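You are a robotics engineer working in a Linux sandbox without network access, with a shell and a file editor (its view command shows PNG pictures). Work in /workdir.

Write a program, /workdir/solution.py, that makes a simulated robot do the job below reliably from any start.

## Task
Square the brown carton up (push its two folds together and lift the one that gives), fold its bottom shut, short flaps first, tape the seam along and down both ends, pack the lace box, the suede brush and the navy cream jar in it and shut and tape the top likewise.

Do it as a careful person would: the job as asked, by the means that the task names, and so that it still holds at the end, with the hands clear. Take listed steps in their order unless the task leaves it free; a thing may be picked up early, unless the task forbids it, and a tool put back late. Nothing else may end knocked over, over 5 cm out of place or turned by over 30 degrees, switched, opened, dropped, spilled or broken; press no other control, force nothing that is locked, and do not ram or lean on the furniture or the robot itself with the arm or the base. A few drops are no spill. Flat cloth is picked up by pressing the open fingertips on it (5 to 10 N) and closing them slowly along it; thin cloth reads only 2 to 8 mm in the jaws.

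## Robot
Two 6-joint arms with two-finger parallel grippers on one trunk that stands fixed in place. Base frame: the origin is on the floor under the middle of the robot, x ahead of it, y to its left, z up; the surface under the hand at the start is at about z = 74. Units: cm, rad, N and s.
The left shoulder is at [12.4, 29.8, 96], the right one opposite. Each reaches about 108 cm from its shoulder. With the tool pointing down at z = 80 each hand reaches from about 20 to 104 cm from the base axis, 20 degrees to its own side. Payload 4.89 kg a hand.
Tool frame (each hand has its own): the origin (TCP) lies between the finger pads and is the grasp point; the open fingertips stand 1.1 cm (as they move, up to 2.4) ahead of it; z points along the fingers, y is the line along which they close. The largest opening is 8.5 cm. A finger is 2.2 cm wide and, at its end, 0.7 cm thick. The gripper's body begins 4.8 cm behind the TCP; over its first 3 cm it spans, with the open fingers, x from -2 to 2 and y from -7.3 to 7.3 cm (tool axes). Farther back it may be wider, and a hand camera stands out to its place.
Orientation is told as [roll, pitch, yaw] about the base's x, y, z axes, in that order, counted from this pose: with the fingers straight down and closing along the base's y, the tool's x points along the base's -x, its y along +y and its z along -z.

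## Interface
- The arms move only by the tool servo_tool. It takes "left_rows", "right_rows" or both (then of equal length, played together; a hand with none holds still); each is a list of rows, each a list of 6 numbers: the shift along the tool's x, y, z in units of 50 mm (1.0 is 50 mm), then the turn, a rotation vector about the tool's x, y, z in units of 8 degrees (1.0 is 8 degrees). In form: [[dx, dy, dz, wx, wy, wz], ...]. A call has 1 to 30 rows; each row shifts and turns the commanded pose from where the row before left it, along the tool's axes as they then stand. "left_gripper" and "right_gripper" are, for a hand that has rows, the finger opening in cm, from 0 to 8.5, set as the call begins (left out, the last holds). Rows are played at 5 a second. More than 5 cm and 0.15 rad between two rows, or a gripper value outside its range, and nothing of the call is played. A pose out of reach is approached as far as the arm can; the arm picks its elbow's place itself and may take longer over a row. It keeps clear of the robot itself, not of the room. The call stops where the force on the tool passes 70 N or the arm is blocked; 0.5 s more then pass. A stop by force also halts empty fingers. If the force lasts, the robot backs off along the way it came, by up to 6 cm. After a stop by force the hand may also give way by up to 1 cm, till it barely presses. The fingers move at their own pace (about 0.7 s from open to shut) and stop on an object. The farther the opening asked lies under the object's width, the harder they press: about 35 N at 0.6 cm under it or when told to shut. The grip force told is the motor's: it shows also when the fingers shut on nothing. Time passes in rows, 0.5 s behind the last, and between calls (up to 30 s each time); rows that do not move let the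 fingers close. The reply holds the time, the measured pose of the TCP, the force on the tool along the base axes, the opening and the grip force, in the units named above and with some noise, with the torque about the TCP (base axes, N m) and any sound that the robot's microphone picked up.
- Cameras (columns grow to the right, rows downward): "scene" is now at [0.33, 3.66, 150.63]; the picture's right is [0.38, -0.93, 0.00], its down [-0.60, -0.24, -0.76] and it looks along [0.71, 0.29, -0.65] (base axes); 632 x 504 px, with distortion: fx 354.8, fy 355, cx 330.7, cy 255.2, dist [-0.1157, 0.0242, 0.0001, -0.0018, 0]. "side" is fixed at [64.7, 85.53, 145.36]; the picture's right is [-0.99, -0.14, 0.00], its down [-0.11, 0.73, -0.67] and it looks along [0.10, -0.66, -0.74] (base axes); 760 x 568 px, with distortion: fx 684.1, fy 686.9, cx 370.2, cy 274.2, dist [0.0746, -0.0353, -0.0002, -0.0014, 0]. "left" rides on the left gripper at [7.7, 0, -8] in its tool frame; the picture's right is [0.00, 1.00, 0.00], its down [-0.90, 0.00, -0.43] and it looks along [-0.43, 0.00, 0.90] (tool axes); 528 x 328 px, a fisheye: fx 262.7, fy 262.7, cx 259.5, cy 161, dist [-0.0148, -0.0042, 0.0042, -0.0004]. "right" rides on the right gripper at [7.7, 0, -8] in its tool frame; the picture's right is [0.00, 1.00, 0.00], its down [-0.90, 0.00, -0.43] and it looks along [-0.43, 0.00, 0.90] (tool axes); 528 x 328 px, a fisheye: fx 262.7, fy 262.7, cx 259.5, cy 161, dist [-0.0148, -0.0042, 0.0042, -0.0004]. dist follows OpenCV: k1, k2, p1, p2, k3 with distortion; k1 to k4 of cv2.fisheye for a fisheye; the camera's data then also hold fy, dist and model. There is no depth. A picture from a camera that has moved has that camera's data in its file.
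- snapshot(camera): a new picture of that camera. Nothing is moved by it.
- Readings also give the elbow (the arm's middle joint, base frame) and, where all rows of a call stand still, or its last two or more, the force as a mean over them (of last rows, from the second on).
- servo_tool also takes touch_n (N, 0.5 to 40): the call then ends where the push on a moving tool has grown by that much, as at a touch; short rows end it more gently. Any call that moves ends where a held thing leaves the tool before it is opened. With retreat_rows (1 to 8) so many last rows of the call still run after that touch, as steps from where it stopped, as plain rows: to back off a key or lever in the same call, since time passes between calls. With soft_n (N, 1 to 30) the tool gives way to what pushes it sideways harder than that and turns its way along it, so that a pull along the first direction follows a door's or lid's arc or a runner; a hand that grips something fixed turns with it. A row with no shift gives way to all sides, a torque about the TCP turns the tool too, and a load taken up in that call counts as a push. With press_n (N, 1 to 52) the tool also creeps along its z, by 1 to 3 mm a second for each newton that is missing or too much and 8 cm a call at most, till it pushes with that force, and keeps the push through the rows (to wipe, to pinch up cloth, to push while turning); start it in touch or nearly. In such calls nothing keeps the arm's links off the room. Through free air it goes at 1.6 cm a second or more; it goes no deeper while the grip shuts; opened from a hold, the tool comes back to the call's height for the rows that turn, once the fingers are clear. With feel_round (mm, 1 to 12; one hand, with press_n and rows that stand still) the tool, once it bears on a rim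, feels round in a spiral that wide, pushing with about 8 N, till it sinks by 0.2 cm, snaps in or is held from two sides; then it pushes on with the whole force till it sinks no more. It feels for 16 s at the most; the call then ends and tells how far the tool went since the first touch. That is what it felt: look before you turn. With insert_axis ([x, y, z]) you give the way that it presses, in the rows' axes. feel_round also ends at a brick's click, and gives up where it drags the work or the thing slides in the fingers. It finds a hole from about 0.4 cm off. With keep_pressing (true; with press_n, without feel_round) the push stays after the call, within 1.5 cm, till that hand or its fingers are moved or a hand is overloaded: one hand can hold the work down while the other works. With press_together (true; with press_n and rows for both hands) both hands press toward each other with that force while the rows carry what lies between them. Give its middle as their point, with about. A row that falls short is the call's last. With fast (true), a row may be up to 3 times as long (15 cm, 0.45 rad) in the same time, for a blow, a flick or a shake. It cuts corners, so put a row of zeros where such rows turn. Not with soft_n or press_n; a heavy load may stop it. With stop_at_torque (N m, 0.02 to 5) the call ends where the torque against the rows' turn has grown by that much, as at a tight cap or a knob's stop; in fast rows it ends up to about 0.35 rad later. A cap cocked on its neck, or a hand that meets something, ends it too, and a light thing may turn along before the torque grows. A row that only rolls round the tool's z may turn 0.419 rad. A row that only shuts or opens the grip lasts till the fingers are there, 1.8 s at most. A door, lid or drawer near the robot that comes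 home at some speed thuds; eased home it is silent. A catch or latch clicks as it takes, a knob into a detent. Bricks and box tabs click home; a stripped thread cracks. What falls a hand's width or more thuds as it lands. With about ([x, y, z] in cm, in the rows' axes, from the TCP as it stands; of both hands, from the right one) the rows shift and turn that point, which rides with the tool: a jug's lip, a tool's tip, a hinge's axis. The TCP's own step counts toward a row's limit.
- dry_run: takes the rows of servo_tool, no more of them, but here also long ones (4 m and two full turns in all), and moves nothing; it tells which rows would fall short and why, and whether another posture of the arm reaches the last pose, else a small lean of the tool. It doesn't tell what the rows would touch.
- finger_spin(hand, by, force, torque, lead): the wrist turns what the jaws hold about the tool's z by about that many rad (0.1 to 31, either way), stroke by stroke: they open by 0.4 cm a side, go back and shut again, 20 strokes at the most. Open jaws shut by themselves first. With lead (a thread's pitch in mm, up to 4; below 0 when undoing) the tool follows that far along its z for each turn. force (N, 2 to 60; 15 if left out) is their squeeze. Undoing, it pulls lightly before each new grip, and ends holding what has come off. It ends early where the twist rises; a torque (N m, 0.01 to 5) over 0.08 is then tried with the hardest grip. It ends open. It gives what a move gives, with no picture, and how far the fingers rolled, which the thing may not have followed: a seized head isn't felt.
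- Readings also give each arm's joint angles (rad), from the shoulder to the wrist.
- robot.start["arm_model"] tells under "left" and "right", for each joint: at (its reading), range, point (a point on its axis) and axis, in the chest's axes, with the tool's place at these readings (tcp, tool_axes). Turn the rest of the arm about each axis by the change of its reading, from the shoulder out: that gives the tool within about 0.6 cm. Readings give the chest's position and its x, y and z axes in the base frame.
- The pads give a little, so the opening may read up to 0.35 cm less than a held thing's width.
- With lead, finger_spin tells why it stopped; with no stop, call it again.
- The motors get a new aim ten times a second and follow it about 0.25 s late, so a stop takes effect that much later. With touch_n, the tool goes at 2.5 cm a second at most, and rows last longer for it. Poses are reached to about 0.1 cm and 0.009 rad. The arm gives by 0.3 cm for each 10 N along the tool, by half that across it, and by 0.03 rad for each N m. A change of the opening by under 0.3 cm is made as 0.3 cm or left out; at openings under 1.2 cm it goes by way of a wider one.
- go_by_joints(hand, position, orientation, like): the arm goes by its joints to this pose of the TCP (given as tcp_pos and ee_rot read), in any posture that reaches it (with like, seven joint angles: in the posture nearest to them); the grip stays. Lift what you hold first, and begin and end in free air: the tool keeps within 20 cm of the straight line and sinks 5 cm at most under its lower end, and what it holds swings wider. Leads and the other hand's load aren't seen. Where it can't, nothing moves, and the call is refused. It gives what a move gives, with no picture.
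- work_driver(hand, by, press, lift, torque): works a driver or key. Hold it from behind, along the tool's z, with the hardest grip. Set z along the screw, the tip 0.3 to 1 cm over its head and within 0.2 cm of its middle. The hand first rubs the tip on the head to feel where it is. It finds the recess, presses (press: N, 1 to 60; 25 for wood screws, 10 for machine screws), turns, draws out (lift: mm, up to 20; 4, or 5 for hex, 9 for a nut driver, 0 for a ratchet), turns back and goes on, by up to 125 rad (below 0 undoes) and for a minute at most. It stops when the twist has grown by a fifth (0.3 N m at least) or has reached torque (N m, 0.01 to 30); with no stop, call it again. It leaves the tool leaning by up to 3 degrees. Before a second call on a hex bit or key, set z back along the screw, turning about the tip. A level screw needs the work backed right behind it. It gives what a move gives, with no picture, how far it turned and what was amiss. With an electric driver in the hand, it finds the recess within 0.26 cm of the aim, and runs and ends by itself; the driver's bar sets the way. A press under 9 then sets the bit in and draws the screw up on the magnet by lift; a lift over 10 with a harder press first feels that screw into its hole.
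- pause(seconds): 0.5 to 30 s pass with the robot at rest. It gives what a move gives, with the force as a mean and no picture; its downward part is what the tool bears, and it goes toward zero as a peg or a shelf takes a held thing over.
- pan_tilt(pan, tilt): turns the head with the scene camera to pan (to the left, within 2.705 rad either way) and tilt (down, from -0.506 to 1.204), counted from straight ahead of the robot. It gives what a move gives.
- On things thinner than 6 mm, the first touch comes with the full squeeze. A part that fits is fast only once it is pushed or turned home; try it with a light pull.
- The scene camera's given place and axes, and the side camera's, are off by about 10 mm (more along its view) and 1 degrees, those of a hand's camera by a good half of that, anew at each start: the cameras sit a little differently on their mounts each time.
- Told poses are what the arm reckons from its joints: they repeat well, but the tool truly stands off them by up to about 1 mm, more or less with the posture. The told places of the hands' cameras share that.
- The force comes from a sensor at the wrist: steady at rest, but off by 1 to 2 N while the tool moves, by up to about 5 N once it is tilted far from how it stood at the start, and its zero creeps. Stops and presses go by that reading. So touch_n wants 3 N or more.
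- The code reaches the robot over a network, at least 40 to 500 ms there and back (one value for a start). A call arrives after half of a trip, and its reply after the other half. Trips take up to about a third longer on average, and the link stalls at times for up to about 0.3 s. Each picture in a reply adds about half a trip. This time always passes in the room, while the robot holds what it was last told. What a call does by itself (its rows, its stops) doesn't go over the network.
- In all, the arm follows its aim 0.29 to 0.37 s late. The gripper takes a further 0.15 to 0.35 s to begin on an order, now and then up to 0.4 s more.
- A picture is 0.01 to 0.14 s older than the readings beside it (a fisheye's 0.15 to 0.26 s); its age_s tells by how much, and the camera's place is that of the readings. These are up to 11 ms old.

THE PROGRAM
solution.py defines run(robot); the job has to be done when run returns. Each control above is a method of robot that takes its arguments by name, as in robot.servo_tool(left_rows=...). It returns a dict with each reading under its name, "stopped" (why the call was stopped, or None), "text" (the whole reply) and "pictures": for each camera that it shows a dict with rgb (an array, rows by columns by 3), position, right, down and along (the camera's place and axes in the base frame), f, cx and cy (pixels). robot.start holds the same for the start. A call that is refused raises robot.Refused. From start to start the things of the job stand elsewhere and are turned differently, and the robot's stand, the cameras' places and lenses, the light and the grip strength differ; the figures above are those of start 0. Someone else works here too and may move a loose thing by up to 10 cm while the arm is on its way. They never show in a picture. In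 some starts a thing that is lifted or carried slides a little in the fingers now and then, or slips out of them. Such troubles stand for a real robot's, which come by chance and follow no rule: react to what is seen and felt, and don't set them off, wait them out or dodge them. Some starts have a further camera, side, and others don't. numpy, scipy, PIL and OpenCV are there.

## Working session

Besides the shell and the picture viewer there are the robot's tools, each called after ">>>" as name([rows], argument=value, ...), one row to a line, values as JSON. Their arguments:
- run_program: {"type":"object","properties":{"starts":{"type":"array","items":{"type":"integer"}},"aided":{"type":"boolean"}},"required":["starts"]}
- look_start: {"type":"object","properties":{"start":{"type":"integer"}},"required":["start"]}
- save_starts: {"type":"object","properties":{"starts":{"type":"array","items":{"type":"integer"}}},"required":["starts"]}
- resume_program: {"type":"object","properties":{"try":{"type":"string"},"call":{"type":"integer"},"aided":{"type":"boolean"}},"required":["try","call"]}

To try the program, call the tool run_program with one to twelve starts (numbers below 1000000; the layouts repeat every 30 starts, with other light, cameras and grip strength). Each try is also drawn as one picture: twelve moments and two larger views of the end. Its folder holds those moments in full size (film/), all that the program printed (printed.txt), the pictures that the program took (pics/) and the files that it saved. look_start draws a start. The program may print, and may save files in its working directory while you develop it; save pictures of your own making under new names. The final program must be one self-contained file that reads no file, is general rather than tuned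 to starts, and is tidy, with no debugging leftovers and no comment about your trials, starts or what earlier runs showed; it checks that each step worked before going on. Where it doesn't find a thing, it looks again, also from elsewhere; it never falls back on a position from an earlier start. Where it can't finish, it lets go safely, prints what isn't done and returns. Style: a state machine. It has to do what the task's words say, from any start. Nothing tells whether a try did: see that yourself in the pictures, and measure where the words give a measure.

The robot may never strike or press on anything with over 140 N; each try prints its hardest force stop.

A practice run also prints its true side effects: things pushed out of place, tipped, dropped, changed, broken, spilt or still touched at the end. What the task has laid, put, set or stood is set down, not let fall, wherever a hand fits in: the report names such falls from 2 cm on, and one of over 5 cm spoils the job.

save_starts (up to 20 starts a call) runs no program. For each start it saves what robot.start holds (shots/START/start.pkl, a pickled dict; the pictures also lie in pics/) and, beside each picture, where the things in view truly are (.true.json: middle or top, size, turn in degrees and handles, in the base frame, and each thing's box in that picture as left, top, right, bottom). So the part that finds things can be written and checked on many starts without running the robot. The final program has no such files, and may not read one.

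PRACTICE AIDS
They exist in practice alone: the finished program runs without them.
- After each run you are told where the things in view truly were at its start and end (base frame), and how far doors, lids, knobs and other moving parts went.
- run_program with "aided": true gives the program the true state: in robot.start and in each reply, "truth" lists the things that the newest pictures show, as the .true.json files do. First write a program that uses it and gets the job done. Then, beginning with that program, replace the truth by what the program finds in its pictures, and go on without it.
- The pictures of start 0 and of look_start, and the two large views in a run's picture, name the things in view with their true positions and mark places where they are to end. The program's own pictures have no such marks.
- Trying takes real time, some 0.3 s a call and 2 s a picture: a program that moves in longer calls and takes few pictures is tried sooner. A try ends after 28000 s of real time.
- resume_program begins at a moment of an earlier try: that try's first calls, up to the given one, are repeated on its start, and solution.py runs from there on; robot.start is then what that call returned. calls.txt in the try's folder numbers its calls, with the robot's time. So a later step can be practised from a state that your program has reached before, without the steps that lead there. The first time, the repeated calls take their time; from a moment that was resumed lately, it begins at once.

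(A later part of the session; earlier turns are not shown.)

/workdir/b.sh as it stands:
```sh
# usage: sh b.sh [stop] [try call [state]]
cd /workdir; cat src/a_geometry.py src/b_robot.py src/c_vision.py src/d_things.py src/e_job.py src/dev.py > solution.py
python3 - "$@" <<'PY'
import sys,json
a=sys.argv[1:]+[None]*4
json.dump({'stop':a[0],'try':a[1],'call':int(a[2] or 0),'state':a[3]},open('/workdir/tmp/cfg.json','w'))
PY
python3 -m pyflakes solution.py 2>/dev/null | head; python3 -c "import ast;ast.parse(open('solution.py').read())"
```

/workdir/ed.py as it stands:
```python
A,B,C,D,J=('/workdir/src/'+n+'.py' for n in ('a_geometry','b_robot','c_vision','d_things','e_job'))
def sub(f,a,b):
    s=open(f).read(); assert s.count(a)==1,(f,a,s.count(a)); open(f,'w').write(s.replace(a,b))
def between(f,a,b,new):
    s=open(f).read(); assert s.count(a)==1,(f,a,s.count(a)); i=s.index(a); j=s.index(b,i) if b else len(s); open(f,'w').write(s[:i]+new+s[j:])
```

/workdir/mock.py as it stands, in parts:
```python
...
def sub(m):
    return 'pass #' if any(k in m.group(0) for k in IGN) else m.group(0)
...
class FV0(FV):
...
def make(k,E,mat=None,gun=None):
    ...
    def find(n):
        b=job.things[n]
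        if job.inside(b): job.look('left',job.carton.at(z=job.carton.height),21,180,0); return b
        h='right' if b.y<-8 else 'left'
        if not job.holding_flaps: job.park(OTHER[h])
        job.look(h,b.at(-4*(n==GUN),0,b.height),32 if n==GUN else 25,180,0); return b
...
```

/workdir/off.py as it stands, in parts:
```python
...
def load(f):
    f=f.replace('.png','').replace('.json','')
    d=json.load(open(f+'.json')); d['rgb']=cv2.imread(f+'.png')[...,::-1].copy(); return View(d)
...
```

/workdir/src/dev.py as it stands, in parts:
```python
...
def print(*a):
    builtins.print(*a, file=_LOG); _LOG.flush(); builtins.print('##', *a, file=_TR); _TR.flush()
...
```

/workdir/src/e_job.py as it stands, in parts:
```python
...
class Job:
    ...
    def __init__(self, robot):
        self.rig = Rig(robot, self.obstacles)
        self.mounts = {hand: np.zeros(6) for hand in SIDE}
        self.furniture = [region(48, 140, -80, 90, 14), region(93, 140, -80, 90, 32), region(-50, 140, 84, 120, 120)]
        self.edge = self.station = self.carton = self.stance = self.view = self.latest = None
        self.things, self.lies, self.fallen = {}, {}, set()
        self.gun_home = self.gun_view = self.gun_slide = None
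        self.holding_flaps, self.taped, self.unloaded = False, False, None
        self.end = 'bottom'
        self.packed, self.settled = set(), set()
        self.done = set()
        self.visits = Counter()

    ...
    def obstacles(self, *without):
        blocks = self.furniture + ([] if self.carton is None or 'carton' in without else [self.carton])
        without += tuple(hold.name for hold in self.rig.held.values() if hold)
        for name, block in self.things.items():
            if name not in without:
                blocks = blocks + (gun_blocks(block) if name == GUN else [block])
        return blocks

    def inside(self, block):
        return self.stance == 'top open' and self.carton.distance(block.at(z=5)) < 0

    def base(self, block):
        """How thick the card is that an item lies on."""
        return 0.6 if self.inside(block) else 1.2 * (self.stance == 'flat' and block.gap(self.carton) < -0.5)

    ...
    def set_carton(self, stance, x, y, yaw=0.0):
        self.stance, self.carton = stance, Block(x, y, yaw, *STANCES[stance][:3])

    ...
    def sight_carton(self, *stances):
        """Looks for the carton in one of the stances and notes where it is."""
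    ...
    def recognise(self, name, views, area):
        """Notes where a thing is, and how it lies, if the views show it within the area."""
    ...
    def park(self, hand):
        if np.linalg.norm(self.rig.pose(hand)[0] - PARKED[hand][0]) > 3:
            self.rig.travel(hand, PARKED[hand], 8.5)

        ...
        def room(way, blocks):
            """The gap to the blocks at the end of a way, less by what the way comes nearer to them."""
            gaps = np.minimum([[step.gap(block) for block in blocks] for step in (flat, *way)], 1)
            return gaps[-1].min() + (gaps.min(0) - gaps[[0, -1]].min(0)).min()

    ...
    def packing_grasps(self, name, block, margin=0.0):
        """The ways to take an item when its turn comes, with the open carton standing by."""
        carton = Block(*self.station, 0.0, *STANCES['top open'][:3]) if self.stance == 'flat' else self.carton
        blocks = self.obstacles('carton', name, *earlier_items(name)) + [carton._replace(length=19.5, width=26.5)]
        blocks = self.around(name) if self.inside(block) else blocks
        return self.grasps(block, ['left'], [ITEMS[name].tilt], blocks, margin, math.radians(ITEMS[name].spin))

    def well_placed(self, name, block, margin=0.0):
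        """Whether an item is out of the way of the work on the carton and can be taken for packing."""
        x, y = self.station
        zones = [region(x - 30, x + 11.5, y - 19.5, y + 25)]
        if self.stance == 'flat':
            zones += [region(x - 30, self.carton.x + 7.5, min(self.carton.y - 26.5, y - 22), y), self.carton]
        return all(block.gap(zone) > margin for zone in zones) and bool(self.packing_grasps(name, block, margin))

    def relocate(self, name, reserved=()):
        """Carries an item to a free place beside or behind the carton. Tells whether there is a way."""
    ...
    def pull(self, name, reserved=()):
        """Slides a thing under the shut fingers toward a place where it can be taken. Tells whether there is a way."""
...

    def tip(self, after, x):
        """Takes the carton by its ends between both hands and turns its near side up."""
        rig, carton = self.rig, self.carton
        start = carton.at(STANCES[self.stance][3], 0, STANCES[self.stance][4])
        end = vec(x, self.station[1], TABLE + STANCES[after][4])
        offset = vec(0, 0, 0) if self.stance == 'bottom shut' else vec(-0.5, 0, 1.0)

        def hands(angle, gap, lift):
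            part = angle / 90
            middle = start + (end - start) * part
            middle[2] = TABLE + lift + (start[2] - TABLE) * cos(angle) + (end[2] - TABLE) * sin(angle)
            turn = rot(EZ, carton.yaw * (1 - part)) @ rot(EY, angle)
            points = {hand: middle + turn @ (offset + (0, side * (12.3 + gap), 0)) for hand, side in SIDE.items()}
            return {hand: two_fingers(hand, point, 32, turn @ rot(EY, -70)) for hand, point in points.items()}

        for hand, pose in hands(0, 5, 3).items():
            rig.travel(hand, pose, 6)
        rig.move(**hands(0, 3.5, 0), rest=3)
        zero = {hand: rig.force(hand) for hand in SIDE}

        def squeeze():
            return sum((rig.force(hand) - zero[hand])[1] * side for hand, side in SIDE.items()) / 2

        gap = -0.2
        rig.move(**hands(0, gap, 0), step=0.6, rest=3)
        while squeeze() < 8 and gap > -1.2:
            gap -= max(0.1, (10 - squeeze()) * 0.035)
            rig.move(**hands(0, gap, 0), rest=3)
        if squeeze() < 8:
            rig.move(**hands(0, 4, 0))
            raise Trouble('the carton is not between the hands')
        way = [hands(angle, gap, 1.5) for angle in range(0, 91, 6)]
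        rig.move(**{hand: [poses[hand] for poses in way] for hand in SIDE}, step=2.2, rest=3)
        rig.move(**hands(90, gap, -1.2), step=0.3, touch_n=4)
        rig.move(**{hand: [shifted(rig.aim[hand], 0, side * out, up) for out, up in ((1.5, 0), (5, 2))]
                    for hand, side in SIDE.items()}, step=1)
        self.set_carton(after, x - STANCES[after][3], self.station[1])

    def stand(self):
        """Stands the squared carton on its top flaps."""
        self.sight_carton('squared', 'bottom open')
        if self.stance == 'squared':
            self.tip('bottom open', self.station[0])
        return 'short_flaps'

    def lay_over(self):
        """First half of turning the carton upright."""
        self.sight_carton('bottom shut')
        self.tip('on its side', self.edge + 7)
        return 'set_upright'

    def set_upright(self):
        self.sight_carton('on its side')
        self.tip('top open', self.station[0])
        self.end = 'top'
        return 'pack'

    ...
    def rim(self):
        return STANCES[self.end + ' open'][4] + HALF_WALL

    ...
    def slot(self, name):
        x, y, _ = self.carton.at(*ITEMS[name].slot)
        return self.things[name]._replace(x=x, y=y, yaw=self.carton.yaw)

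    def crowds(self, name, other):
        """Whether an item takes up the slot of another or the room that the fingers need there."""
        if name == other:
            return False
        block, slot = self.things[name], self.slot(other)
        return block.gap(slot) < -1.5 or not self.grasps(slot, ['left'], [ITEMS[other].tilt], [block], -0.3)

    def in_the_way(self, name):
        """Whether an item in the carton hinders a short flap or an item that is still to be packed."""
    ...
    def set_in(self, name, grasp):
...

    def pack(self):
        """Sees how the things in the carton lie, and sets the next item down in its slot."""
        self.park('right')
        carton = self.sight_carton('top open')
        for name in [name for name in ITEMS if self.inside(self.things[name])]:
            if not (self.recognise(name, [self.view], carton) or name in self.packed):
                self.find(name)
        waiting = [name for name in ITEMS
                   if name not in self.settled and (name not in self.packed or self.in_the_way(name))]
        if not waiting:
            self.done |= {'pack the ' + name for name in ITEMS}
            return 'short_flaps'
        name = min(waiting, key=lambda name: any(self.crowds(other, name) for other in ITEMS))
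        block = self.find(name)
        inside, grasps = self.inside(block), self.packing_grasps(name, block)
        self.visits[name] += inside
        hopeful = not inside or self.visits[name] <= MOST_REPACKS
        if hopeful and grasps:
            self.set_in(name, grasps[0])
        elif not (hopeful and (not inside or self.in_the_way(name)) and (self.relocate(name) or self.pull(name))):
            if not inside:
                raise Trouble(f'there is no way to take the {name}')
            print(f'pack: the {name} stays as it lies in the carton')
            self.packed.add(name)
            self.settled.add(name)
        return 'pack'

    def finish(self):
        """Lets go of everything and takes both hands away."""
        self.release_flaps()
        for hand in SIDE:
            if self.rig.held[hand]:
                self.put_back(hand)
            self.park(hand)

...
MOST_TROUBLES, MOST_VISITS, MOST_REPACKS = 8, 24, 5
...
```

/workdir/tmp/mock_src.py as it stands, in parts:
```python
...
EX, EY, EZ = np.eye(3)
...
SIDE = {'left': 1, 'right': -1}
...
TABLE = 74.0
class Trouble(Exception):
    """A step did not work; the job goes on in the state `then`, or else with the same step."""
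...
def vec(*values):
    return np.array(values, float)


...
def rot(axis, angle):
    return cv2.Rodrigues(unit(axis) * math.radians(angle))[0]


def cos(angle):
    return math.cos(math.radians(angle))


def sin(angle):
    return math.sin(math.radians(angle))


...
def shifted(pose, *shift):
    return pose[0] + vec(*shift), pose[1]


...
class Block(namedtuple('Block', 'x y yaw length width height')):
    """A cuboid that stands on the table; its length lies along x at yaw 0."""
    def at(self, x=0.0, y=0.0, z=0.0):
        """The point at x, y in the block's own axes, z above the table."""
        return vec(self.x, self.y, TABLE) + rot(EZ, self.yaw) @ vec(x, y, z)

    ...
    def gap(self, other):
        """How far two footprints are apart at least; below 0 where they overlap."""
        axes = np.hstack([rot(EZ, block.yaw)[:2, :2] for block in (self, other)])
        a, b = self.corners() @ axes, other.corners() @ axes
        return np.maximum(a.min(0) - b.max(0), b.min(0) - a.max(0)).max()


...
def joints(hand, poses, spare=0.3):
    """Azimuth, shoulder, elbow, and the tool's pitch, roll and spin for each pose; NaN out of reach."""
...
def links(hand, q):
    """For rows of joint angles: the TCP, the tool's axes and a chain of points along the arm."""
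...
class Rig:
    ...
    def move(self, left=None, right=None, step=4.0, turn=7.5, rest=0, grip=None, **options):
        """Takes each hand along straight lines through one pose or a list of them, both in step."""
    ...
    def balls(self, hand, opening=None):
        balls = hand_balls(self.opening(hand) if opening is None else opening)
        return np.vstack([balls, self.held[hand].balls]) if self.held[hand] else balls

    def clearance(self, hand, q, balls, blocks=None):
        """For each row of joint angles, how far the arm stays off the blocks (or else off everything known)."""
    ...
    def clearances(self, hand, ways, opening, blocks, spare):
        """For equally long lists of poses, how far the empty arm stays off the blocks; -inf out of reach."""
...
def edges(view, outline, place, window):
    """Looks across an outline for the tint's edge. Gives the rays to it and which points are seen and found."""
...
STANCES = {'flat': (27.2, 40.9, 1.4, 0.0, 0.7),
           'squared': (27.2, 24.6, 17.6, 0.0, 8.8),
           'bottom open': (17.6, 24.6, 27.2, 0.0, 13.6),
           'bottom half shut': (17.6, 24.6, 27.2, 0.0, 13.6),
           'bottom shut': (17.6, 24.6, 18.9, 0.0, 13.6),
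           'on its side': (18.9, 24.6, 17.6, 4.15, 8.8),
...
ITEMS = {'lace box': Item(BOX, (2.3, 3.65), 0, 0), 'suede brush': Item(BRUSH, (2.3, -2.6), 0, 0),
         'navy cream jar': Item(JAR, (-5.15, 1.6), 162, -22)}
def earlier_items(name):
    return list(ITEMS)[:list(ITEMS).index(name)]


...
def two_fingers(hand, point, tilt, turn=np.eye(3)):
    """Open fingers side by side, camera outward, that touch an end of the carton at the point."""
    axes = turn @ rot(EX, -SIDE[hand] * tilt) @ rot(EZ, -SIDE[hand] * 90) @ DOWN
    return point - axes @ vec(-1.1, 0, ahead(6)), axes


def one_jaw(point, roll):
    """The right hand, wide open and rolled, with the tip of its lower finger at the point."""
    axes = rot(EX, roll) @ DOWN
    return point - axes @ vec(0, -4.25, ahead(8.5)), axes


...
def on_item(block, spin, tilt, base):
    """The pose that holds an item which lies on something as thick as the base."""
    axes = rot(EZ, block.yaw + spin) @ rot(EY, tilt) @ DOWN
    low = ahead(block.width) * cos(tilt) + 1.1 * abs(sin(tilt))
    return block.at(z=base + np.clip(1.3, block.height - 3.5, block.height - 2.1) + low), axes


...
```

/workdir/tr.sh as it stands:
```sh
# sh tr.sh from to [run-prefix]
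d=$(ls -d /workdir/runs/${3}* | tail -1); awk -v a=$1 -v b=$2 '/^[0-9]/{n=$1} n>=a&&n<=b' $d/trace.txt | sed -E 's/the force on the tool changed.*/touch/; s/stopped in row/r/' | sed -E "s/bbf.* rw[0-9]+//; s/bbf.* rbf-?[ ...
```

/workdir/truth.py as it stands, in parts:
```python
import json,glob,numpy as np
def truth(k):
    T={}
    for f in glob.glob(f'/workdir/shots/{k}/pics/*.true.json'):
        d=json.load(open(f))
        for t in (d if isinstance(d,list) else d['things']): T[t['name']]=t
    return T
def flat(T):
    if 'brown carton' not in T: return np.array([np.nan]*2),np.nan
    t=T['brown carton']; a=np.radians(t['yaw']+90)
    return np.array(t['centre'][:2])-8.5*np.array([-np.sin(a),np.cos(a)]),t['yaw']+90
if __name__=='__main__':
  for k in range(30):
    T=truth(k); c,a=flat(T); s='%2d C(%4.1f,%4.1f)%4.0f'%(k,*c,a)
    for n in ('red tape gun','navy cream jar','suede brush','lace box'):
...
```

```bash
cd /workdir && grep -E "PIC|slipped|not in" runs/060_start129/trace.txt | sed -E 's/ (b|f|l|r)(b|t)?[fw]-?[0-9]+//g' | cut -c1-200 | awk 'NR<=40' | cut -c1-190 | sed -n 8,40p; sh tr.sh 256 272 060_start129 230
```

```text
20 look:871>picture:852>picture:364 PIC left box(98.3,6.7,75.3)-159/0 inside(82.3,38.1,82.8)-85/ brush(86.1,2.3,76.0)-98/0 jar(73.9,2.9,76.1)39/0 gun(99.0,60.8,76.9)4/0
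37 look:871>picture:852>picture:364 PIC left box(98.3,6.7,75.3)-159/0 inside(69.8,37.8,82.8)-90/ brush(86.1,2.3,76.0)-98/0 jar(73.9,2.9,76.1)39/0
39 look:871>picture:852>picture:364 PIC left box(98.3,6.7,75.3)-159/0 inside(69.8,37.8,82.8)-90/ brush(86.1,2.3,76.0)-98/0 jar(73.9,2.9,76.1)39/0
41 pick:1169>picture:852>picture:364 PIC left box(98.3,6.7,75.3)-159/0 inside(69.8,37.8,82.8)-90/ brush(86.1,2.3,76.0)-98/0 jar(73.9,2.9,76.1)39/0
51 look:871>picture:852>picture:364 PIC left box(98.3,6.7,75.3)-159/0 inside(69.8,37.8,82.8)-90/ brush(86.1,2.3,76.0)-98/0 jar(98.3,26.0,76.1)-157/0 gun(99.0,60.8,76.9)4/0
53 look:871>picture:852>picture:364 PIC left box(98.3,6.7,75.3)-159/0 inside(69.8,37.8,82.8)-90/ brush(86.1,2.3,76.0)-98/0 jar(98.3,26.0,76.1)-157/0
55 pick:1169>picture:852>picture:364 PIC left box(98.3,6.7,75.3)-159/0 inside(69.8,37.8,82.8)-90/ brush(86.1,2.3,76.0)-98/0 jar(98.3,26.0,76.1)-157/0
## gather: the suede brush has slipped out of the fingers
61 look:871>picture:852>picture:364 PIC left box(98.3,6.7,75.3)-159/0 inside(69.8,37.8,82.8)-90/ brush(78.4,-3.9,76.1)-6/4 jar(98.3,26.0,76.1)-157/0
63 look:871>picture:852>picture:364 PIC left box(98.3,6.7,75.3)-159/0 inside(69.8,37.8,82.8)-90/ brush(78.4,-3.9,76.1)-6/4 jar(98.3,26.0,76.1)-157/0
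65 look:871>picture:852>picture:364 PIC left box(98.3,6.7,75.3)-159/0 inside(69.8,37.8,82.8)-90/ brush(78.4,-3.9,76.1)-6/4 jar(98.3,26.0,76.1)-157/0
67 pick:1169>picture:852>picture:364 PIC left box(98.3,6.7,75.3)-159/0 inside(69.8,37.8,82.8)-90/ brush(78.4,-3.9,76.1)-6/4 jar(98.3,26.0,76.1)-157/0
76 look:871>picture:852>picture:364 PIC left box(93.9,37.8,75.3)-90/0 inside(69.8,37.8,82.8)-90/ brush(78.4,-3.9,76.1)-6/4 jar(98.3,26.0,76.1)-157/0 gun(99.0,60.8,76.9)4/0
78 look:871>picture:852>picture:364 PIC left box(93.9,37.8,75.3)-90/0 inside(69.8,37.8,82.8)-90/ brush(78.4,-3.9,76.1)-6/4 jar(98.3,26.0,76.1)-157/0 gun(99.0,60.8,76.9)4/0
94 look:871>picture:852>picture:364 PIC left box(93.9,37.8,75.3)-90/0 inside(70.0,21.8,82.8)-89/ brush(78.4,-3.9,76.1)-6/4 jar(98.3,26.0,76.1)-157/0
96 look:871>picture:852>picture:364 PIC left box(93.9,37.8,75.3)-90/0 inside(70.0,21.8,82.8)-89/ brush(78.4,-3.9,76.1)-6/4 jar(98.3,26.0,76.1)-157/0
106 look:871>picture:852>picture:364 PIC left box(93.9,37.8,75.3)-90/0 inside(79.5,22.2,92.1)-90/ brush(78.4,-3.9,76.1)-6/4 jar(98.3,26.0,76.1)-157/0
115 look:871>picture:852>picture:364 PIC left box(93.9,37.8,75.3)-90/0 inside(79.6,22.5,92.1)-90/ brush(78.4,-3.9,76.1)-6/4 jar(98.3,26.0,76.1)-157/0
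130 look:871>picture:852>picture:364 PIC left box(93.9,37.8,75.3)-90/0 inside(80.7,23.0,92.1)-85/ brush(78.4,-3.9,76.1)-6/4 jar(98.3,26.0,76.1)-157/0
132 look:871>picture:852>picture:364 PIC left box(93.9,37.8,75.3)-90/0 inside(80.7,23.0,92.1)-85/ brush(78.4,-3.9,76.1)-6/4 jar(98.3,26.0,76.1)-157/0
135 grasp_gun:1419>picture:852>picture:364 PIC left box(93.9,37.8,75.3)-90/0 inside(80.7,23.0,92.1)-85/ brush(78.4,-3.9,76.1)-6/4 jar(98.3,26.0,76.1)-157/0 gun(99.0,60.8,76.9)4/0
139 grasp_gun:1431>picture:852>picture:364 PIC left box(93.9,37.8,75.3)-90/0 inside(80.7,23.0,92.1)-85/ brush(78.4,-3.9,76.1)-6/4 jar(98.3,26.0,76.1)-157/0 gun(99.0,61.0,77.2)4/1
143 watch_gun:1436>picture:852>picture:364 PIC left box(93.9,37.8,75.3)-90/0 inside(80.7,23.0,92.1)-85/ brush(78.4,-3.9,76.1)-6/4 jar(98.3,26.0,76.1)-157/0 gun(86.6,45.1,113.2)-80/92
148 watch_gun:1436>picture:852>picture:364 PIC left box(93.9,37.8,75.3)-90/0 inside(80.7,23.0,92.1)-85/ brush(78.4,-3.9,76.1)-6/4 jar(98.3,26.0,76.1)-157/0 gun(83.0,-1.3,99.0)102/88
186 watch_gun:1436>picture:852>picture:364 PIC left box(93.9,37.8,75.3)-90/0 inside(80.5,23.1,92.1)-86/ brush(78.4,-3.9,76.1)-6/4 jar(98.3,26.0,76.1)-157/0 gun(99.2,60.9,84.0)4/3
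192 look:871>picture:852>picture:364 PIC left box(93.9,37.8,75.3)-90/0 inside(80.5,23.1,92.1)-86/ brush(78.4,-3.9,76.1)-6/4 jar(98.3,26.0,76.1)-157/0 gun(99.3,60.9,76.9)4/0
195 look:871>picture:852>picture:364 PIC left box(93.9,37.8,75.3)-90/0 inside(80.5,23.1,92.1)-86/ brush(78.4,-3.9,76.1)-6/4 jar(98.3,26.0,76.1)-157/0
197 look:871>picture:852>picture:364 PIC left box(93.9,37.8,75.3)-90/0 inside(80.5,23.1,92.1)-86/ brush(78.4,-3.9,76.1)-6/4 jar(98.3,26.0,76.1)-157/0
201 look:871>picture:852>picture:364 PIC right box(93.9,37.8,75.3)-90/0 inside(80.5,23.1,92.1)-86/ brush(78.4,-3.9,76.1)-6/4 jar(98.3,26.0,76.1)-157/0
205 look:871>picture:852>picture:364 PIC left box(93.9,37.8,75.3)-90/0 inside(80.5,23.1,92.1)-86/ brush(78.4,-3.9,76.1)-6/4 jar(98.3,26.0,76.1)-157/0
215 look:871>picture:852>picture:364 PIC left box(93.9,37.8,75.3)-90/0 inside(80.5,21.9,82.9)-90/ brush(78.4,-3.9,76.1)-6/4 jar(98.3,26.0,76.1)-157/0
227 look:871>picture:852>picture:364 PIC left box(93.9,37.8,75.3)-90/0 inside(79.6,21.9,74.8)-89/ brush(78.4,-3.9,76.1)-6/4 jar(98.3,26.0,76.1)-157/0
229 look:871>picture:852>picture:364 PIC left box(93.9,37.8,75.3)-90/0 inside(79.6,21.9,74.8)-89/ brush(78.4,-3.9,76.1)-6/4 jar(98.3,26.0,76.1)-157/0 gun(99.3,60.9,76.9)4/0
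256 t728 pack:1691>set_in:1671>grip:256 1 L(82.1,19.9,99.1) F(-0.8,0.1,-0.4) o8.5 
## [256 t728 cpu56] pack top open (79.7,22.4,0.7) 
257 t734 sight_carton:879>look:870>T 27 L(75.1,20.6,111.0) F(-0.5,-0.3,1.3) o8.5 
258  PIC left  box(81.8,26.1,76.0)-180/0 inside(79.6,21.9,74.8)-89/ brush(81.9,20.1,76.6)1/7 jar(98.3,26.0,76.1)-157/0
259 t740 look_at:920>look:870>T 8 L(95.5,26.0,93.8) F(-0.6,-0.1,0.0) o8.5 
260  PIC left  box(81.8,26.1,76.0)-180/0 inside(79.6,21.9,74.8)-89/ brush(81.9,20.1,76.6)1/7 jar(98.3,26.0,76.1)-157/0
261 t746 set_in:1665>pick:1168>T 21 L(97.7,29.0,84.1) F(-0.2,0.4,-0.1) o6.2 
262 pick:1169> PIC left  box(81.8,26.1,76.0)-180/0 inside(79.6,21.9,74.8)-89/ brush(81.9,20.1,76.6)1/7 jar(98.3,26.0,76.1)-157/0
263 t750 pack:1691>set_in:1665>pick:1171 14 L(98.4,26.3,77.7) F(-0.9,0.8,-0.6) o6.2 
264 t751 set_in:1665>pick:1181>grip:256 1 L(98.4,26.3,77.7) F(-0.9,0.7,-0.6) o3.0 
265 t753 set_in:1665>pick:1183>grip:256 1 L(98.4,26.3,77.7) F(-1.0,0.8,-0.4) o6.2 
## pack: the navy cream jar is not in the fingers
266 t754 recover:1731>draw_back:1720 2 L(98.4,26.3,80.7) F(-0.7,0.3,-1.0) o6.2 
267 t756 recover:1731>draw_back:1720 2 L(98.4,26.3,83.6) F(-1.0,0.4,-0.9) o6.2 
## [267 t756 cpu59] pack top open (79.8,22.4,0.7) 
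268 t764 sight_carton:879>look:870>T 24 L(75.1,20.6,111.1) F(1.1,-1.0,1.7) o8.5 
269  PIC left  box(81.8,26.1,76.0)-180/0 inside(79.6,21.9,74.8)-89/ brush(81.9,20.1,76.6)1/7 jar(106.0,19.6,76.1)-156/0
270 t771 look_at:920>look:870>T 12 L(95.4,26.2,93.8) F(-0.4,0.1,0.2) o8.5 
271  PIC left  box(81.8,26.1,76.0)-180/0 inside(79.6,21.9,74.8)-89/ brush(81.9,20.1,76.6)1/7 jar(106.0,19.6,76.1)-156/0
272 t773 look_at:920>look:870>T 3 L(99.6,18.7,92.7) F(0.1,-0.4,1.0) o8.5 
```

```bash
cd /workdir && cat mock.py; cat tmp/mg.py
```

```text
# kinematic mock: python3 mock.py [layouts] [stop state]
import sys,re,time,traceback,pickle
src=''.join(open(f'/workdir/src/{f}.py').read() for f in ('a_geometry','b_robot','c_vision','d_things','e_job'))
IGN=['not between','has not opened','not in the fingers','no longer where','no tape comes','meets something on its way','no tape on']
def sub(m):
    return 'pass #' if any(k in m.group(0) for k in IGN) else m.group(0)
src=re.sub(r"raise Trouble\(.*",sub,src).replace('while squeeze() < 8 and','while False and').replace('if squeeze() < 8:','if False:')
open('/workdir/tmp/mock_src.py','w').write(src)
exec(compile(src,'/workdir/tmp/mock_src.py','exec'))
np.set_printoptions(precision=1,suppress=True,linewidth=170)
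import truth as TR
class Mock:
    class Refused(Exception): pass
    def __init__(s):
        s.p={'left':(vec(44.5,46.9,100.7),DOWN),'right':(vec(60,-8,98.6),DOWN)}; s.o=dict(left=8.5,right=8.5); s.start=s.reply(); s.n=0; s.rows=0; s.warn={}
    def reply(s):
        r=dict(text='',stopped=None)
        for h in SIDE:
            r[h+'_tcp_pos']=s.p[h][0]; r[h+'_ee_rot']=Rotation.from_matrix(s.p[h][1]@DOWN.T).as_euler('xyz'); r[h+'_contact_force']=[0,0,0]; r[h+'_opening']=s.o[h]
        return r
    def w(s,what,val):
        who='>'.join('%s:%d'%(f.name,f.lineno) for f in traceback.extract_stack() if 'mock_src' in f.filename and f.name not in('work','play','move'))
        k=(what,s.job.end,who); s.warn[k]=min(s.warn.get(k,99),round(float(val),1))
    def servo_tool(s,**kw):
        s.n+=1; n=max(len(kw.get(h+'_rows',[])) for h in SIDE); s.rows+=n
        for h in SIDE: s.o[h]=kw.get(h+'_gripper',s.o[h])
        for i in range(n):
            for h in SIDE:
                if h+'_rows' in kw:
                    r=np.array(kw[h+'_rows'][i]); p,R=s.p[h]
                    if np.linalg.norm(r[:3])>1 or np.linalg.norm(r[3:])*8>8.59: s.w('long row',0)
                    s.p[h]=p+R@r[:3]*5,R@Rotation.from_rotvec(r[3:]*8,degrees=True).as_matrix()
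                    if not reachable(h,[s.p[h]],0):
                        q=joints(h,[s.p[h]],None)[0]; s.w('reach %s %s'%(h,'spin' if abs(q[5])>3.02 else 'roll' if abs(q[4])>1.37 else 'elbow' if q[2]>2.7 else 'span'),0)
            B={h:arm_balls(h,joints(h,[s.p[h]],None),s.job.rig.balls(h,s.o[h])) for h in SIDE}
            d=(np.linalg.norm(B['left'][0][0][:,None]-B['right'][0][0],axis=-1)-B['left'][1][:,None]-B['right'][1]).min()
            if d<1: s.w('arms',d)
            for h in SIDE:
                if h+'_rows' not in kw: continue
                c,r=B[h][0][0],B[h][1]
                for j,b in enumerate(s.job.furniture):
                    d=(b.distance(c)-r).min()
                    if d<(0.3 if j<4 else 4): s.w('furn%d '%j+h,d)
                for nm,b in s.job.things.items():
                    if nm in [x.name for x in s.job.rig.held.values() if x]: continue
                    d=min((x.distance(c)-r).min() for x in (gun_blocks(b) if nm==GUN else [b]))
                    if d<0.2 and not any(f.name in('pick','put','pull','grasp_gun') for f in traceback.extract_stack()): s.w(nm+' '+h,d)
                big=r>1.9
                d=(region(s.job.edge,200,-90,90,0).distance(c[big])-r[big]).min()
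                if d<0.3 and not s.job.rig.held[h]: s.w('table '+h,d)
                if s.job.carton is not None:
                    d=(s.job.carton.distance(c[r>3])-r[r>3]).min()
                    if d<0.3: s.w('carton '+h,d)
        return s.reply()
class FV:
    def likeness(s,t): return 0
    def sample(s,a,p): return np.ones(len(p)),np.ones(len(p),bool)

class FV0(FV):
    def sample(s,a,p): return np.zeros(len(p)),np.ones(len(p),bool)
def layout(k):
    T=TR.truth(k); c,a=TR.flat(T)
    if np.isnan(a): c,a=(82,28),0
    return T,c,a
def make(k,E,mat=None,gun=None):
    T,c,a=layout(k); m=Mock(); job=m.job=Job(m)
    mat=1 if mat is None else mat
    job.edge=edge=E
    job.furniture=surroundings(E,mat)
    job.set_carton('flat',*c,a)
    for n in ITEMS: job.things[n]=Block(*T[n]['centre'][:2],T[n]['yaw'],*ITEMS[n].lies[0].size); job.lies[n]=ITEMS[n].lies[0]
    g=T.get('red tape gun'); job.things[GUN]=Block(*(g['centre'][:2] if g else gun or (E+24,max(58,c[1]+30.5))),g['yaw'] if g else 10,30.7,12.5,5.8)
    job.station=work_place(E,mat); job.lies[GUN]=GUN_LIE; job.latest=FV0()
    job.picture=lambda h:FV()
    def sight(*st):
        job.look('left',job.carton.at(z=STANCES[st[0]][2]),28+8*(st[0]=='flat'),180,0,job.carton.yaw + vec(-20, 0, 20, 160, 200)); job.view=FV(); return job.carton
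    job.sight_carton=sight
    def find(n):
        b=job.things[n]
        if job.inside(b): job.look('left',job.carton.at(z=job.carton.height),21,180,0); return b
        h='right' if b.y<-8 else 'left'
        if not job.holding_flaps: job.park(OTHER[h])
        job.look(h,b.at(-4*(n==GUN),0,b.height),32 if n==GUN else 25,180,0); return b
    job.find=find; job.recognise=lambda *a: False
    return m,job
Rig.lost=lambda s,h:False
import os
SL=float(os.environ.get('SL',0))
def slide(*a): return np.zeros(3),rot(EY,SL+1e-9)
def refine(v,s,p,*a): return Fit(*p,1)
Rig.press=lambda s,h,d,f,r,zero=None: np.zeros(3)
def edge_of(k):
    T=TR.truth(k)
    return T
if __name__=='__main__':
    ks=[int(x) for x in sys.argv[1].split(',')] if sys.argv[1]!='all' else range(30)
    stop=sys.argv[2] if len(sys.argv)>2 else None
    ES=pickle.load(open('/workdir/tmp/edges.pkl','rb'))
    for k in ks:
        E,mat=ES[k]; m,job=make(k,E,mat); t=time.time(); state='align'; seq=[]
        for nm in ('relocate','pull'):
            def wr(n,*a,f=getattr(job,nm),nm=nm):
                t0=time.time(); r=f(n,*a); seq.append('%s(%s)%s%s[%.0fs]'%(nm[:3],n.split()[-1],'' if r else '-',np.array(job.things[n][:3]) if r else '',time.time()-t0)); return r
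            setattr(job,nm,wr)
        try:
            while state and state!=stop and len(seq)<40:
                if state not in('gather',) : seq.append(state[:3])
                state=getattr(job,state)()
        except Trouble as e: seq.append('TROUBLE '+str(e))
        print(k,'E',E,'st',job.station,' '.join(seq),'calls',m.n,'rows',m.rows,'%.0fs'%(time.time()-t))
        for key,v in m.warn.items(): print('     ',*key,v)
import sys; sys.argv=['x']; __name__='m'
exec(open('/workdir/mock.py').read())
ES=pickle.load(open('/workdir/tmp/edges.pkl','rb'))
import itertools
C=((24,-16,72,0),(24,-16,72,1),(24.4,34.4,281,0),(37,51,268,1),(35,58,196,1),(17,-9,93,2),(27,30,-90,2),(20,60,-90,1),(10,-5,200,0),(16,-18,158,1),(24,-7,105,0),(18,-8,128,1),(10,1,77,1),(30,66,150,0),(24.9,45.3,10,2),(24,55,38,2))
for k in map(int,os.environ['K'].split(',')):
  E,mat=ES[k]
  for x,y,yaw,side in [C[int(i,16)] for i in os.environ.get("CS","0123456789abcd")]:
    m,job=make(k,E,mat); job.set_carton('bottom shut',*job.station); job.carton=job.carton._replace(height=24.7)
    for n,p in zip(ITEMS,((25,10,90),(34,5,0),(7,-2,0))): job.things[n]=job.things[n]._replace(x=E+p[0],y=p[1],yaw=p[2])
    job.gun_home=job.things[GUN]; job.things[GUN]=Block(E+x,y,yaw,*[UPRIGHT,OVERTURNED,ON_EDGE][side].size); job.lies[GUN]=[UPRIGHT,OVERTURNED,ON_EDGE][side]
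    job.fallen.add(GUN); seq=[]; t=time.time()
    for nm,lie in (('swing_gun',0),('topple_gun',1),('carry_gun',None),('pull',None)):
        def wr(*a,f=getattr(job,nm),nm=nm,lie=lie):
            r=f(*a)
            if r:
                seq.append(nm[:5])
                if lie is not None: job.lies[GUN]=FALLEN_GUN[lie]
            return r
        setattr(job,nm,wr)
    def th(h,p,f=job.take_handle):
        seq.append(h[0]); f(h,p)
        if sys._getframe(1).f_code.co_name=='swing_gun': job.rig.held[h]=job.rig.held[h]._replace(balls=np.zeros((1,4)))
    job.take_handle=th
    try:
        for _ in range(9):
            if job.return_gun()!='return_gun': seq.append('OK'); break
            seq.append('(%.0f,%.0f,%.0f)'%job.things[GUN][:3])
    except Trouble as e: seq.append('TROUBLE '+str(e))
    W={}
    for key,v in m.warn.items():
        if not key[0].startswith(("tape gun","table","furn2")): W[key[0]]=min(v,W.get(key[0],9))
    print(k,E,(x,y,yaw,side),' '.join(seq),'%.0fs'%(time.time()-t),W or '')
```

```bash
cd /workdir && cat > tmp/e62.py <<'EOF'
from ed import *
sub(D, '''def one_jaw(point, roll):''', '''def at_ends(middle, yaw, angle, gap, offset=(-0.5, 1.0)):
    """Both hands at a gap from the carton's ends, at an offset from their middle, once they have tipped it by the angle."""
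    turn = rot(EZ, yaw) @ rot(EY, angle)
    points = {hand: middle + turn @ vec(offset[0], side * (12.3 + gap), offset[1]) for hand, side in SIDE.items()}
    return {hand: two_fingers(hand, point, 32, turn @ rot(EY, -70)) for hand, point in points.items()}


def one_jaw(point, roll):''')
sub(D, '''"""Both hands at a gap from the carton's ends, at an offset from their middle, once they have tipped it by the angle."""''',
 '''"""Both hands at a gap from the carton's ends, off their middle by the offset, tipped with it by the angle."""''')
between(J, '''    def tip(self, after, x):''', '''        for hand, pose in hands(0, 5, 3).items():''', '''    def move_carton(self, after, x, y):
        """Takes the carton between both hands and sets it down at a place; a new stance has its near side up."""
        rig, carton, contents = self.rig, self.carton, self.contents()
        start = carton.at(STANCES[self.stance][3], 0, STANCES[self.stance][4])
        end = vec(x, y, TABLE + STANCES[after][4])
        offset = (0, 0) if self.stance == 'bottom shut' else (-0.5, 1.0)

        def hands(part, gap, lift):
            angle = 90 if after == self.stance else 90 * part
            middle = start + (end - start) * part
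            middle[2] = TABLE + lift + (start[2] - TABLE) * cos(angle) + (end[2] - TABLE) * sin(angle)
            return at_ends(middle, carton.yaw * (1 - part), angle, gap, offset)

''')
sub(J, '''        way = [hands(angle, gap, 1.5) for angle in range(0, 91, 6)]
''', '''        way = [hands(part, gap, 1.5) for part in np.linspace(0, 1, 16)]
''')
sub(J, '''        rig.move(**hands(90, gap, -1.2), step=0.3, touch_n=4)
''', '''        rig.move(**hands(1, gap, -1.2), step=0.3, touch_n=4)
''')
sub(J, '''        self.set_carton(after, x - STANCES[after][3], self.station[1])
''', '''        self.set_carton(after, x - STANCES[after][3], y)
        for name in contents:
            block = self.things[name]
            self.things[name] = block._replace(x=block.x + x - carton.x, y=block.y + y - carton.y)
''')
sub(J, "self.tip('bottom open', self.station[0])", "self.move_carton('bottom open', *self.station)")
sub(J, "self.tip('on its side', self.edge + 7)", "self.move_carton('on its side', self.edge + 7, self.station[1])")
sub(J, "self.tip('top open', self.station[0])", "self.move_carton('top open', *self.station)")
sub(J, '''    def base(self, block):''', '''    def contents(self):
        return [name for name in ITEMS if self.inside(self.things[name])]

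    def ready_to_pack(self):
        """Whether the open carton stands at the work place."""
        return self.stance == 'top open' and math.dist(self.carton[:2], self.station) < 4

    def base(self, block):''')
sub(J, '''        carton = Block(*self.station, 0.0, *STANCES['top open'][:3]) if self.stance == 'flat' else self.carton
        blocks = self.obstacles('carton', name, *earlier_items(name)) + [carton._replace(length=19.5, width=26.5)]
''', '''        carton = self.carton if self.ready_to_pack() else Block(*self.station, 0.0, *STANCES['top open'][:3])
        gone = earlier_items(name) if self.stance == 'flat' else ()
        blocks = self.obstacles('carton', name, *gone) + [carton._replace(length=19.5, width=26.5)]
''')
between(J, '''    def pack(self):''', '''    def finish(self):''', '''    def set_carton_aside(self):
        """Sets the open carton as far to the right as there is room. Tells whether it has moved."""
        carton, blocks = self.carton, self.obstacles('carton', *self.contents())
        for y, x in itertools.product(self.station[1] - np.arange(26, 5, -2), (self.station[0], self.edge + 4)):
            trail = [carton._replace(x=carton.x + k * (x - carton.x), y=carton.y + k * (y - carton.y)) for k in (0, 0.5, 1)]
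            way = [at_ends(step.at(z=self.rim() / 2), 0, 90, gap) for step in trail for gap in (0, 5)]
            if (y < carton.y - 4 and all(step.gap(block) > min(1, carton.gap(block) - 0.1) for step in trail for block in blocks)
                    and all(self.rig.clearances(hand, [[poses[hand] for poses in way]], 6, blocks, 0)[0] > 0 for hand in SIDE)):
                self.move_carton('top open', x, y)
                return True
        return False

    def bring_near(self, name):
        """Does something toward being able to take an item that lies beyond the reach of the packing hand."""
        if self.relocate(name) or self.pull(name) or self.set_carton_aside():
            return
        if name in self.postponed:
            raise Trouble(f'there is no way to take the {name}')
        self.postponed.add(name)

    def pack(self):
        """Sees how the things in the carton lie, and sets the next item down in its slot."""
        self.park('right')
        carton = self.sight_carton('top open')
        for name in self.contents():
            if not (self.recognise(name, [self.view], carton) or name in self.packed):
                self.find(name)
        self.done |= {'pack the ' + name for name in self.packed}
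        waiting = [name for name in ITEMS
                   if name not in self.settled and (name not in self.packed or self.in_the_way(name))]
        if not waiting:
            return 'short_flaps'
        name = min(waiting, key=lambda name: (name in self.postponed, any(self.crowds(other, name) for other in ITEMS)))
        block = self.find(name)
        grasps = self.packing_grasps(name, block)
        if not self.ready_to_pack() and (self.inside(block) or self.well_placed(name, block)):
            self.move_carton('top open', *self.station)
        elif self.inside(block):
            self.rearrange(name, grasps)
        elif self.ready_to_pack() and grasps:
            self.set_in(name, grasps[0])
        else:
            self.bring_near(name)
        return 'pack'

''')
sub(J, '''    def set_carton_aside(self):''', '''    def rearrange(self, name, grasps):
        """Moves an item that has fallen into the carton toward its slot, or else leaves it there."""
        self.visits[name] += 1
        hopeful = self.visits[name] <= MOST_REPACKS
        if hopeful and grasps:
            self.set_in(name, grasps[0])
        elif not (hopeful and self.in_the_way(name) and (self.relocate(name) or self.pull(name))):
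            print(f'pack: the {name} stays as it lies in the carton')
            self.packed.add(name)
            self.settled.add(name)

    def set_carton_aside(self):''')
sub(J, "self.packed, self.settled = set(), set()", "self.packed, self.settled, self.postponed = set(), set(), set()")
EOF
PYTHONPATH=. python3 tmp/e62.py && sh b.sh && cat > tmp/mv.py <<'EOF'
import sys; sys.argv=['x']; __name__='m'
exec(open('/workdir/mock.py').read())
import copy
ES=pickle.load(open('/workdir/tmp/edges.pkl','rb'))
BS=[int(b) for b in os.environ.get('BS','0,45,90,135,180,225,270,315').split(',')]
for k in map(int,os.environ['K'].split(',')):
    E,mat=ES[k]; m,job=make(k,E,mat); state='align'
    while state!='square': state=getattr(job,state)()
    job.set_carton('top open',*job.station); job.end='top'; base=dict(job.things)
    print('layout',k,E,mat,job.station,{n[-3:]:np.array(b[:3]) for n,b in base.items()})
    for name in ITEMS:
      for bearing in BS:
        m,j=make(k,E,mat); j.things=dict(base); j.set_carton('top open',*j.station); j.end='top'
        for o in earlier_items(name): j.things[o]=j.slot(o); j.packed.add(o)
        b=base[name]; b=b._replace(x=b.x+10*cos(bearing),y=b.y+10*sin(bearing))
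        if b.x<E+3 or min(b.gap(o) for o in j.obstacles(name))<0.5: continue
        j.things[name]=b; seq=[]; t=time.time()
        for nm in ('relocate','pull','set_carton_aside','move_carton','set_in'):
            def wr(*a,f=getattr(j,nm),nm=nm):
                r=f(*a)
                if nm=='move_carton': seq.append('C(%.0f,%.0f)'%a[1:])
                elif nm=='set_in': seq.append(a[0][-3:])
                elif r and nm!='set_carton_aside': seq.append(nm[:3]+'(%.0f,%.0f)'%j.things[a[0]][:2])
                return r
            setattr(j,nm,wr)
        try:
            for _ in range(20):
                if j.pack()!='pack': break
            else: seq.append('LOOP')
        except Trouble as e: seq.append('TROUBLE '+str(e))
        W={}
        for key,v in m.warn.items():
            if not key[0].startswith(("carton",)): W[key[0]]=min(v,W.get(key[0],9))
        plain=all(len(x)==3 for x in seq) and not W
        print('  ' if plain else '*',k,name[-3:],bearing,'(%.0f,%.0f)'%b[:2],' '.join(seq),'%.0fs'%(time.time()-t),W or '',flush=True)
EOF
(K=9,0 timeout 560 python3 tmp/mv.py > tmp/mv1.txt 2>&1 &) ; K=1,3 timeout 560 python3 tmp/mv.py > tmp/mv2.txt 2>&1; sleep 5; grep -v "^  " tmp/mv1.txt tmp/mv2.txt -h; cat tmp/mv1.txt tmp/mv2.txt | grep -c "^  "
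```

```text
layout 9 68.7 -4 [79.2 22.4] {'box': array([93.7, 38. , 90. ]), 'ush': array([75.7, -6. , 60. ]), 'jar': array([98.2, 24. ,  0. ]), 'gun': array([92.7, 60.5, 10. ])}
* 9 box 0 (104,38) pul(94,38) box ush jar 17s 
* 9 box 45 (101,45) pul(91,45) box ush jar 11s 
* 9 ush 90 (76,4) rel(76,0) ush jar 11s 
* 9 jar 0 (108,24) C(73,6) rel(98,26) C(79,22) jar 11s {'suede brush left': -0.8}
* 9 jar 45 (105,31) rel(98,32) jar 8s 
* 9 jar 135 (91,31) pul(92,37) TROUBLE the left hand finds no clear way to [74. 24. 99.] 14s 
* 9 jar 225 (91,17) TROUBLE the left camera has no view of [91. 17. 78.] 1s 
* 9 jar 270 (98,14) rel(98,24) jar 11s 
* 9 jar 315 (105,17) C(73,6) rel(98,24) C(79,22) jar 9s {'suede brush left': -0.8}
layout 0 58.7 1.0 [69.2 32. ] {'box': array([90.2, 20.8, 95. ]), 'ush': array([81.3,  3.4, -2. ]), 'jar': array([85.2, 14. ,  0. ]), 'gun': array([82.7, 59.7, 10. ])}
* 0 box 45 (97,28) pul(87,28) box ush jar 7s 
* 0 box 135 (83,28) pul(85,30) rel(87,30) box ush jar 9s 
* 0 box 315 (97,14) pul(92,22) box ush jar 5s 
* 0 ush 0 (91,3) rel(85,6) ush jar 2s 
layout 1 63.7 -4.0 [74.2 27.7] {'box': array([88.7, 10. , 90. ]), 'ush': array([ 83.8,   0.2, -24. ]), 'jar': array([70.7, -2. ,  0. ]), 'gun': array([87.7, 58. , 10. ])}
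* 1 box 0 (99,10) pul(89,10) box ush jar 6s 
* 1 box 45 (96,17) rel(92,18) box ush jar 9s 
* 1 box 90 (89,20) pul(88,14) rel(89,12) box ush jar 18s 
* 1 box 180 (79,10) rel(89,12) box ush jar 16s 
* 1 box 315 (96,3) pul(88,9) box ush jar 6s 
* 1 ush 0 (94,0) rel(86,4) ush jar 3s 
* 1 ush 45 (91,7) rel(89,8) ush jar 3s 
layout 3 63.7 -4 [74.2 27.7] {'box': array([91.7, 18. ,  0. ]), 'ush': array([83.3,  1.3, -2. ]), 'jar': array([90.2, 10. ,  0. ]), 'gun': array([87.2, 57.4, 10. ])}
* 3 box 0 (102,18) pul(92,18) box ush jar 7s 
* 3 box 45 (99,25) rel(93,26) box ush jar 4s 
* 3 box 90 (92,28) pul(90,18) box ush jar 17s 
* 3 box 315 (99,11) pul(94,20) rel(92,20) box ush jar 9s 
* 3 ush 0 (93,1) rel(86,2) ush jar 3s 
* 3 ush 135 (76,8) pul(71,6) ush jar 10s 
* 3 ush 225 (76,-6) pul(71,3) ush jar 5s 
* 3 ush 315 (90,-6) pul(81,-2) ush jar 5s 
* 3 jar 0 (100,10) pul(91,7) jar 8s 
* 3 jar 90 (90,20) TROUBLE the left hand finds no clear way to [69. 29. 99.] 4s 
* 3 jar 315 (97,3) rel(90,6) jar 2s 
23
```

```bash
cd /workdir && cat > tmp/dbg3.py <<'EOF'
import sys; sys.argv=['x']; __name__='m'
exec(open('/workdir/mock.py').read())
ES=pickle.load(open('/workdir/tmp/edges.pkl','rb'))
for k,xy in ((9,(92,37)),(3,(90.2,20))):
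    E,mat=ES[k]; m,j=make(k,E,mat); j.set_carton('top open',*j.station); j.end='top'; name='navy cream jar'
    for o in earlier_items(name): j.things[o]=j.slot(o); j.packed.add(o)
    j.things[name]=j.things[name]._replace(x=xy[0],y=xy[1],yaw=0)
    try: j.pack()
    except Trouble as e:
        print(e); rig=j.rig; print(rig.aim['left'][0], joints('left',[rig.aim['left']],None), j.packing_grasps(name,j.things[name])[:3])
        slot,item=j.slot(name),ITEMS[name]; goal=shifted(on_item(slot,item.spin,item.tilt,0.6),0,0,21); print(joints('left',[goal]))
        for back,up in (0,0),(0, 9), (0, 14), (0, 18), (3, 18), (10, 21), (6, 24):
            q=joints('left',[shifted(rig.aim['left'],-back,0,up)]); print(back,up,q, None if np.isnan(q).any() else rig.clearance('left',q,rig.balls('left')))
        q=joints('left',[rig.aim['left']])[0]
        for lift, fold in ((0.08, 0), (0.18, 0), (0.3, 0.1), (0.45, 0.45)):
            qq=np.linspace(q,q+(0,-lift,fold,0,0,0),8); print(links('left',qq)[0][-1], rig.clearance('left',qq,rig.balls('left')))
EOF
python3 tmp/dbg3.py
```

```text
the left hand finds no clear way to [74. 24. 99.]
[92.  37.  83.1] [[ 0.2  1.2  0.6  0.2 -0.3 -2.1]] [Grasp(hand='left', spin=255, tilt=-22, opening=7.6), Grasp(hand='left', spin=255, tilt=-22, opening=6.199999999999999)]
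[[-0.1  0.8  0.8  0.4  0.1  2.9]]
0 0 [[ 0.2  1.2  0.6  0.2 -0.3 -2.1]] [1.9]
0 9 [[ 0.2  1.1  0.4  0.2 -0.3 -2.1]] [1.9]
0 14 [[nan nan nan nan nan nan]] None
0 18 [[nan nan nan nan nan nan]] None
3 18 [[ 0.2  1.   0.4  0.2 -0.3 -2.1]] [4.6]
10 21 [[ 0.2  0.7  0.8  0.2 -0.3 -2.1]] [7.4]
6 24 [[ 0.2  0.9  0.4  0.2 -0.3 -2.1]] [10.3]
[90.9 36.8 89.3] [1.9 1.9 1.7 1.6 1.4 1.3 1.1 0.9]
[88.8 36.4 96.8] [ 1.9  1.7  1.4  1.   0.6  0.1 -0.3  0.4]
[ 85.7  35.8 101.7] [ 1.9  1.4  0.8  0.  -0.6  0.   2.3  4.7]
[80.8 34.8 98.3] [ 1.9  0.9 -0.2 -1.1 -1.4 -1.7 -0.5  1.3]
the left hand finds no clear way to [69. 29. 99.]
[90.2 20.  83.1] [[-0.   1.2  0.4  0.2 -0.3 -2.1]] [Grasp(hand='left', spin=240, tilt=-22, opening=7.6), Grasp(hand='left', spin=240, tilt=-22, opening=6.199999999999999)]
[[-0.   0.6  1.1  0.4  0.1  2.9]]
0 0 [[-0.   1.2  0.4  0.2 -0.3 -2.1]] [1.9]
0 9 [[nan nan nan nan nan nan]] None
0 14 [[nan nan nan nan nan nan]] None
0 18 [[nan nan nan nan nan nan]] None
3 18 [[nan nan nan nan nan nan]] None
10 21 [[-0.   0.8  0.7  0.2 -0.3 -2.1]] [7.1]
6 24 [[-0.   1.   0.2  0.2 -0.3 -2.1]] [10.2]
[89.  20.  89.4] [1.9 1.7 1.6 1.4 1.2 1.1 1.1 1. ]
[86.9 20.  97.1] [1.9 1.5 1.2 1.  1.  0.5 1.  2.1]
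[ 83.9  20.1 102.1] [1.9 1.3 0.9 0.6 0.2 1.5 2.9 5.1]
[79.9 20.1 99.1] [ 1.9  0.8 -0.2 -0.9 -1.7 -1.8  0.1  2. ]
```

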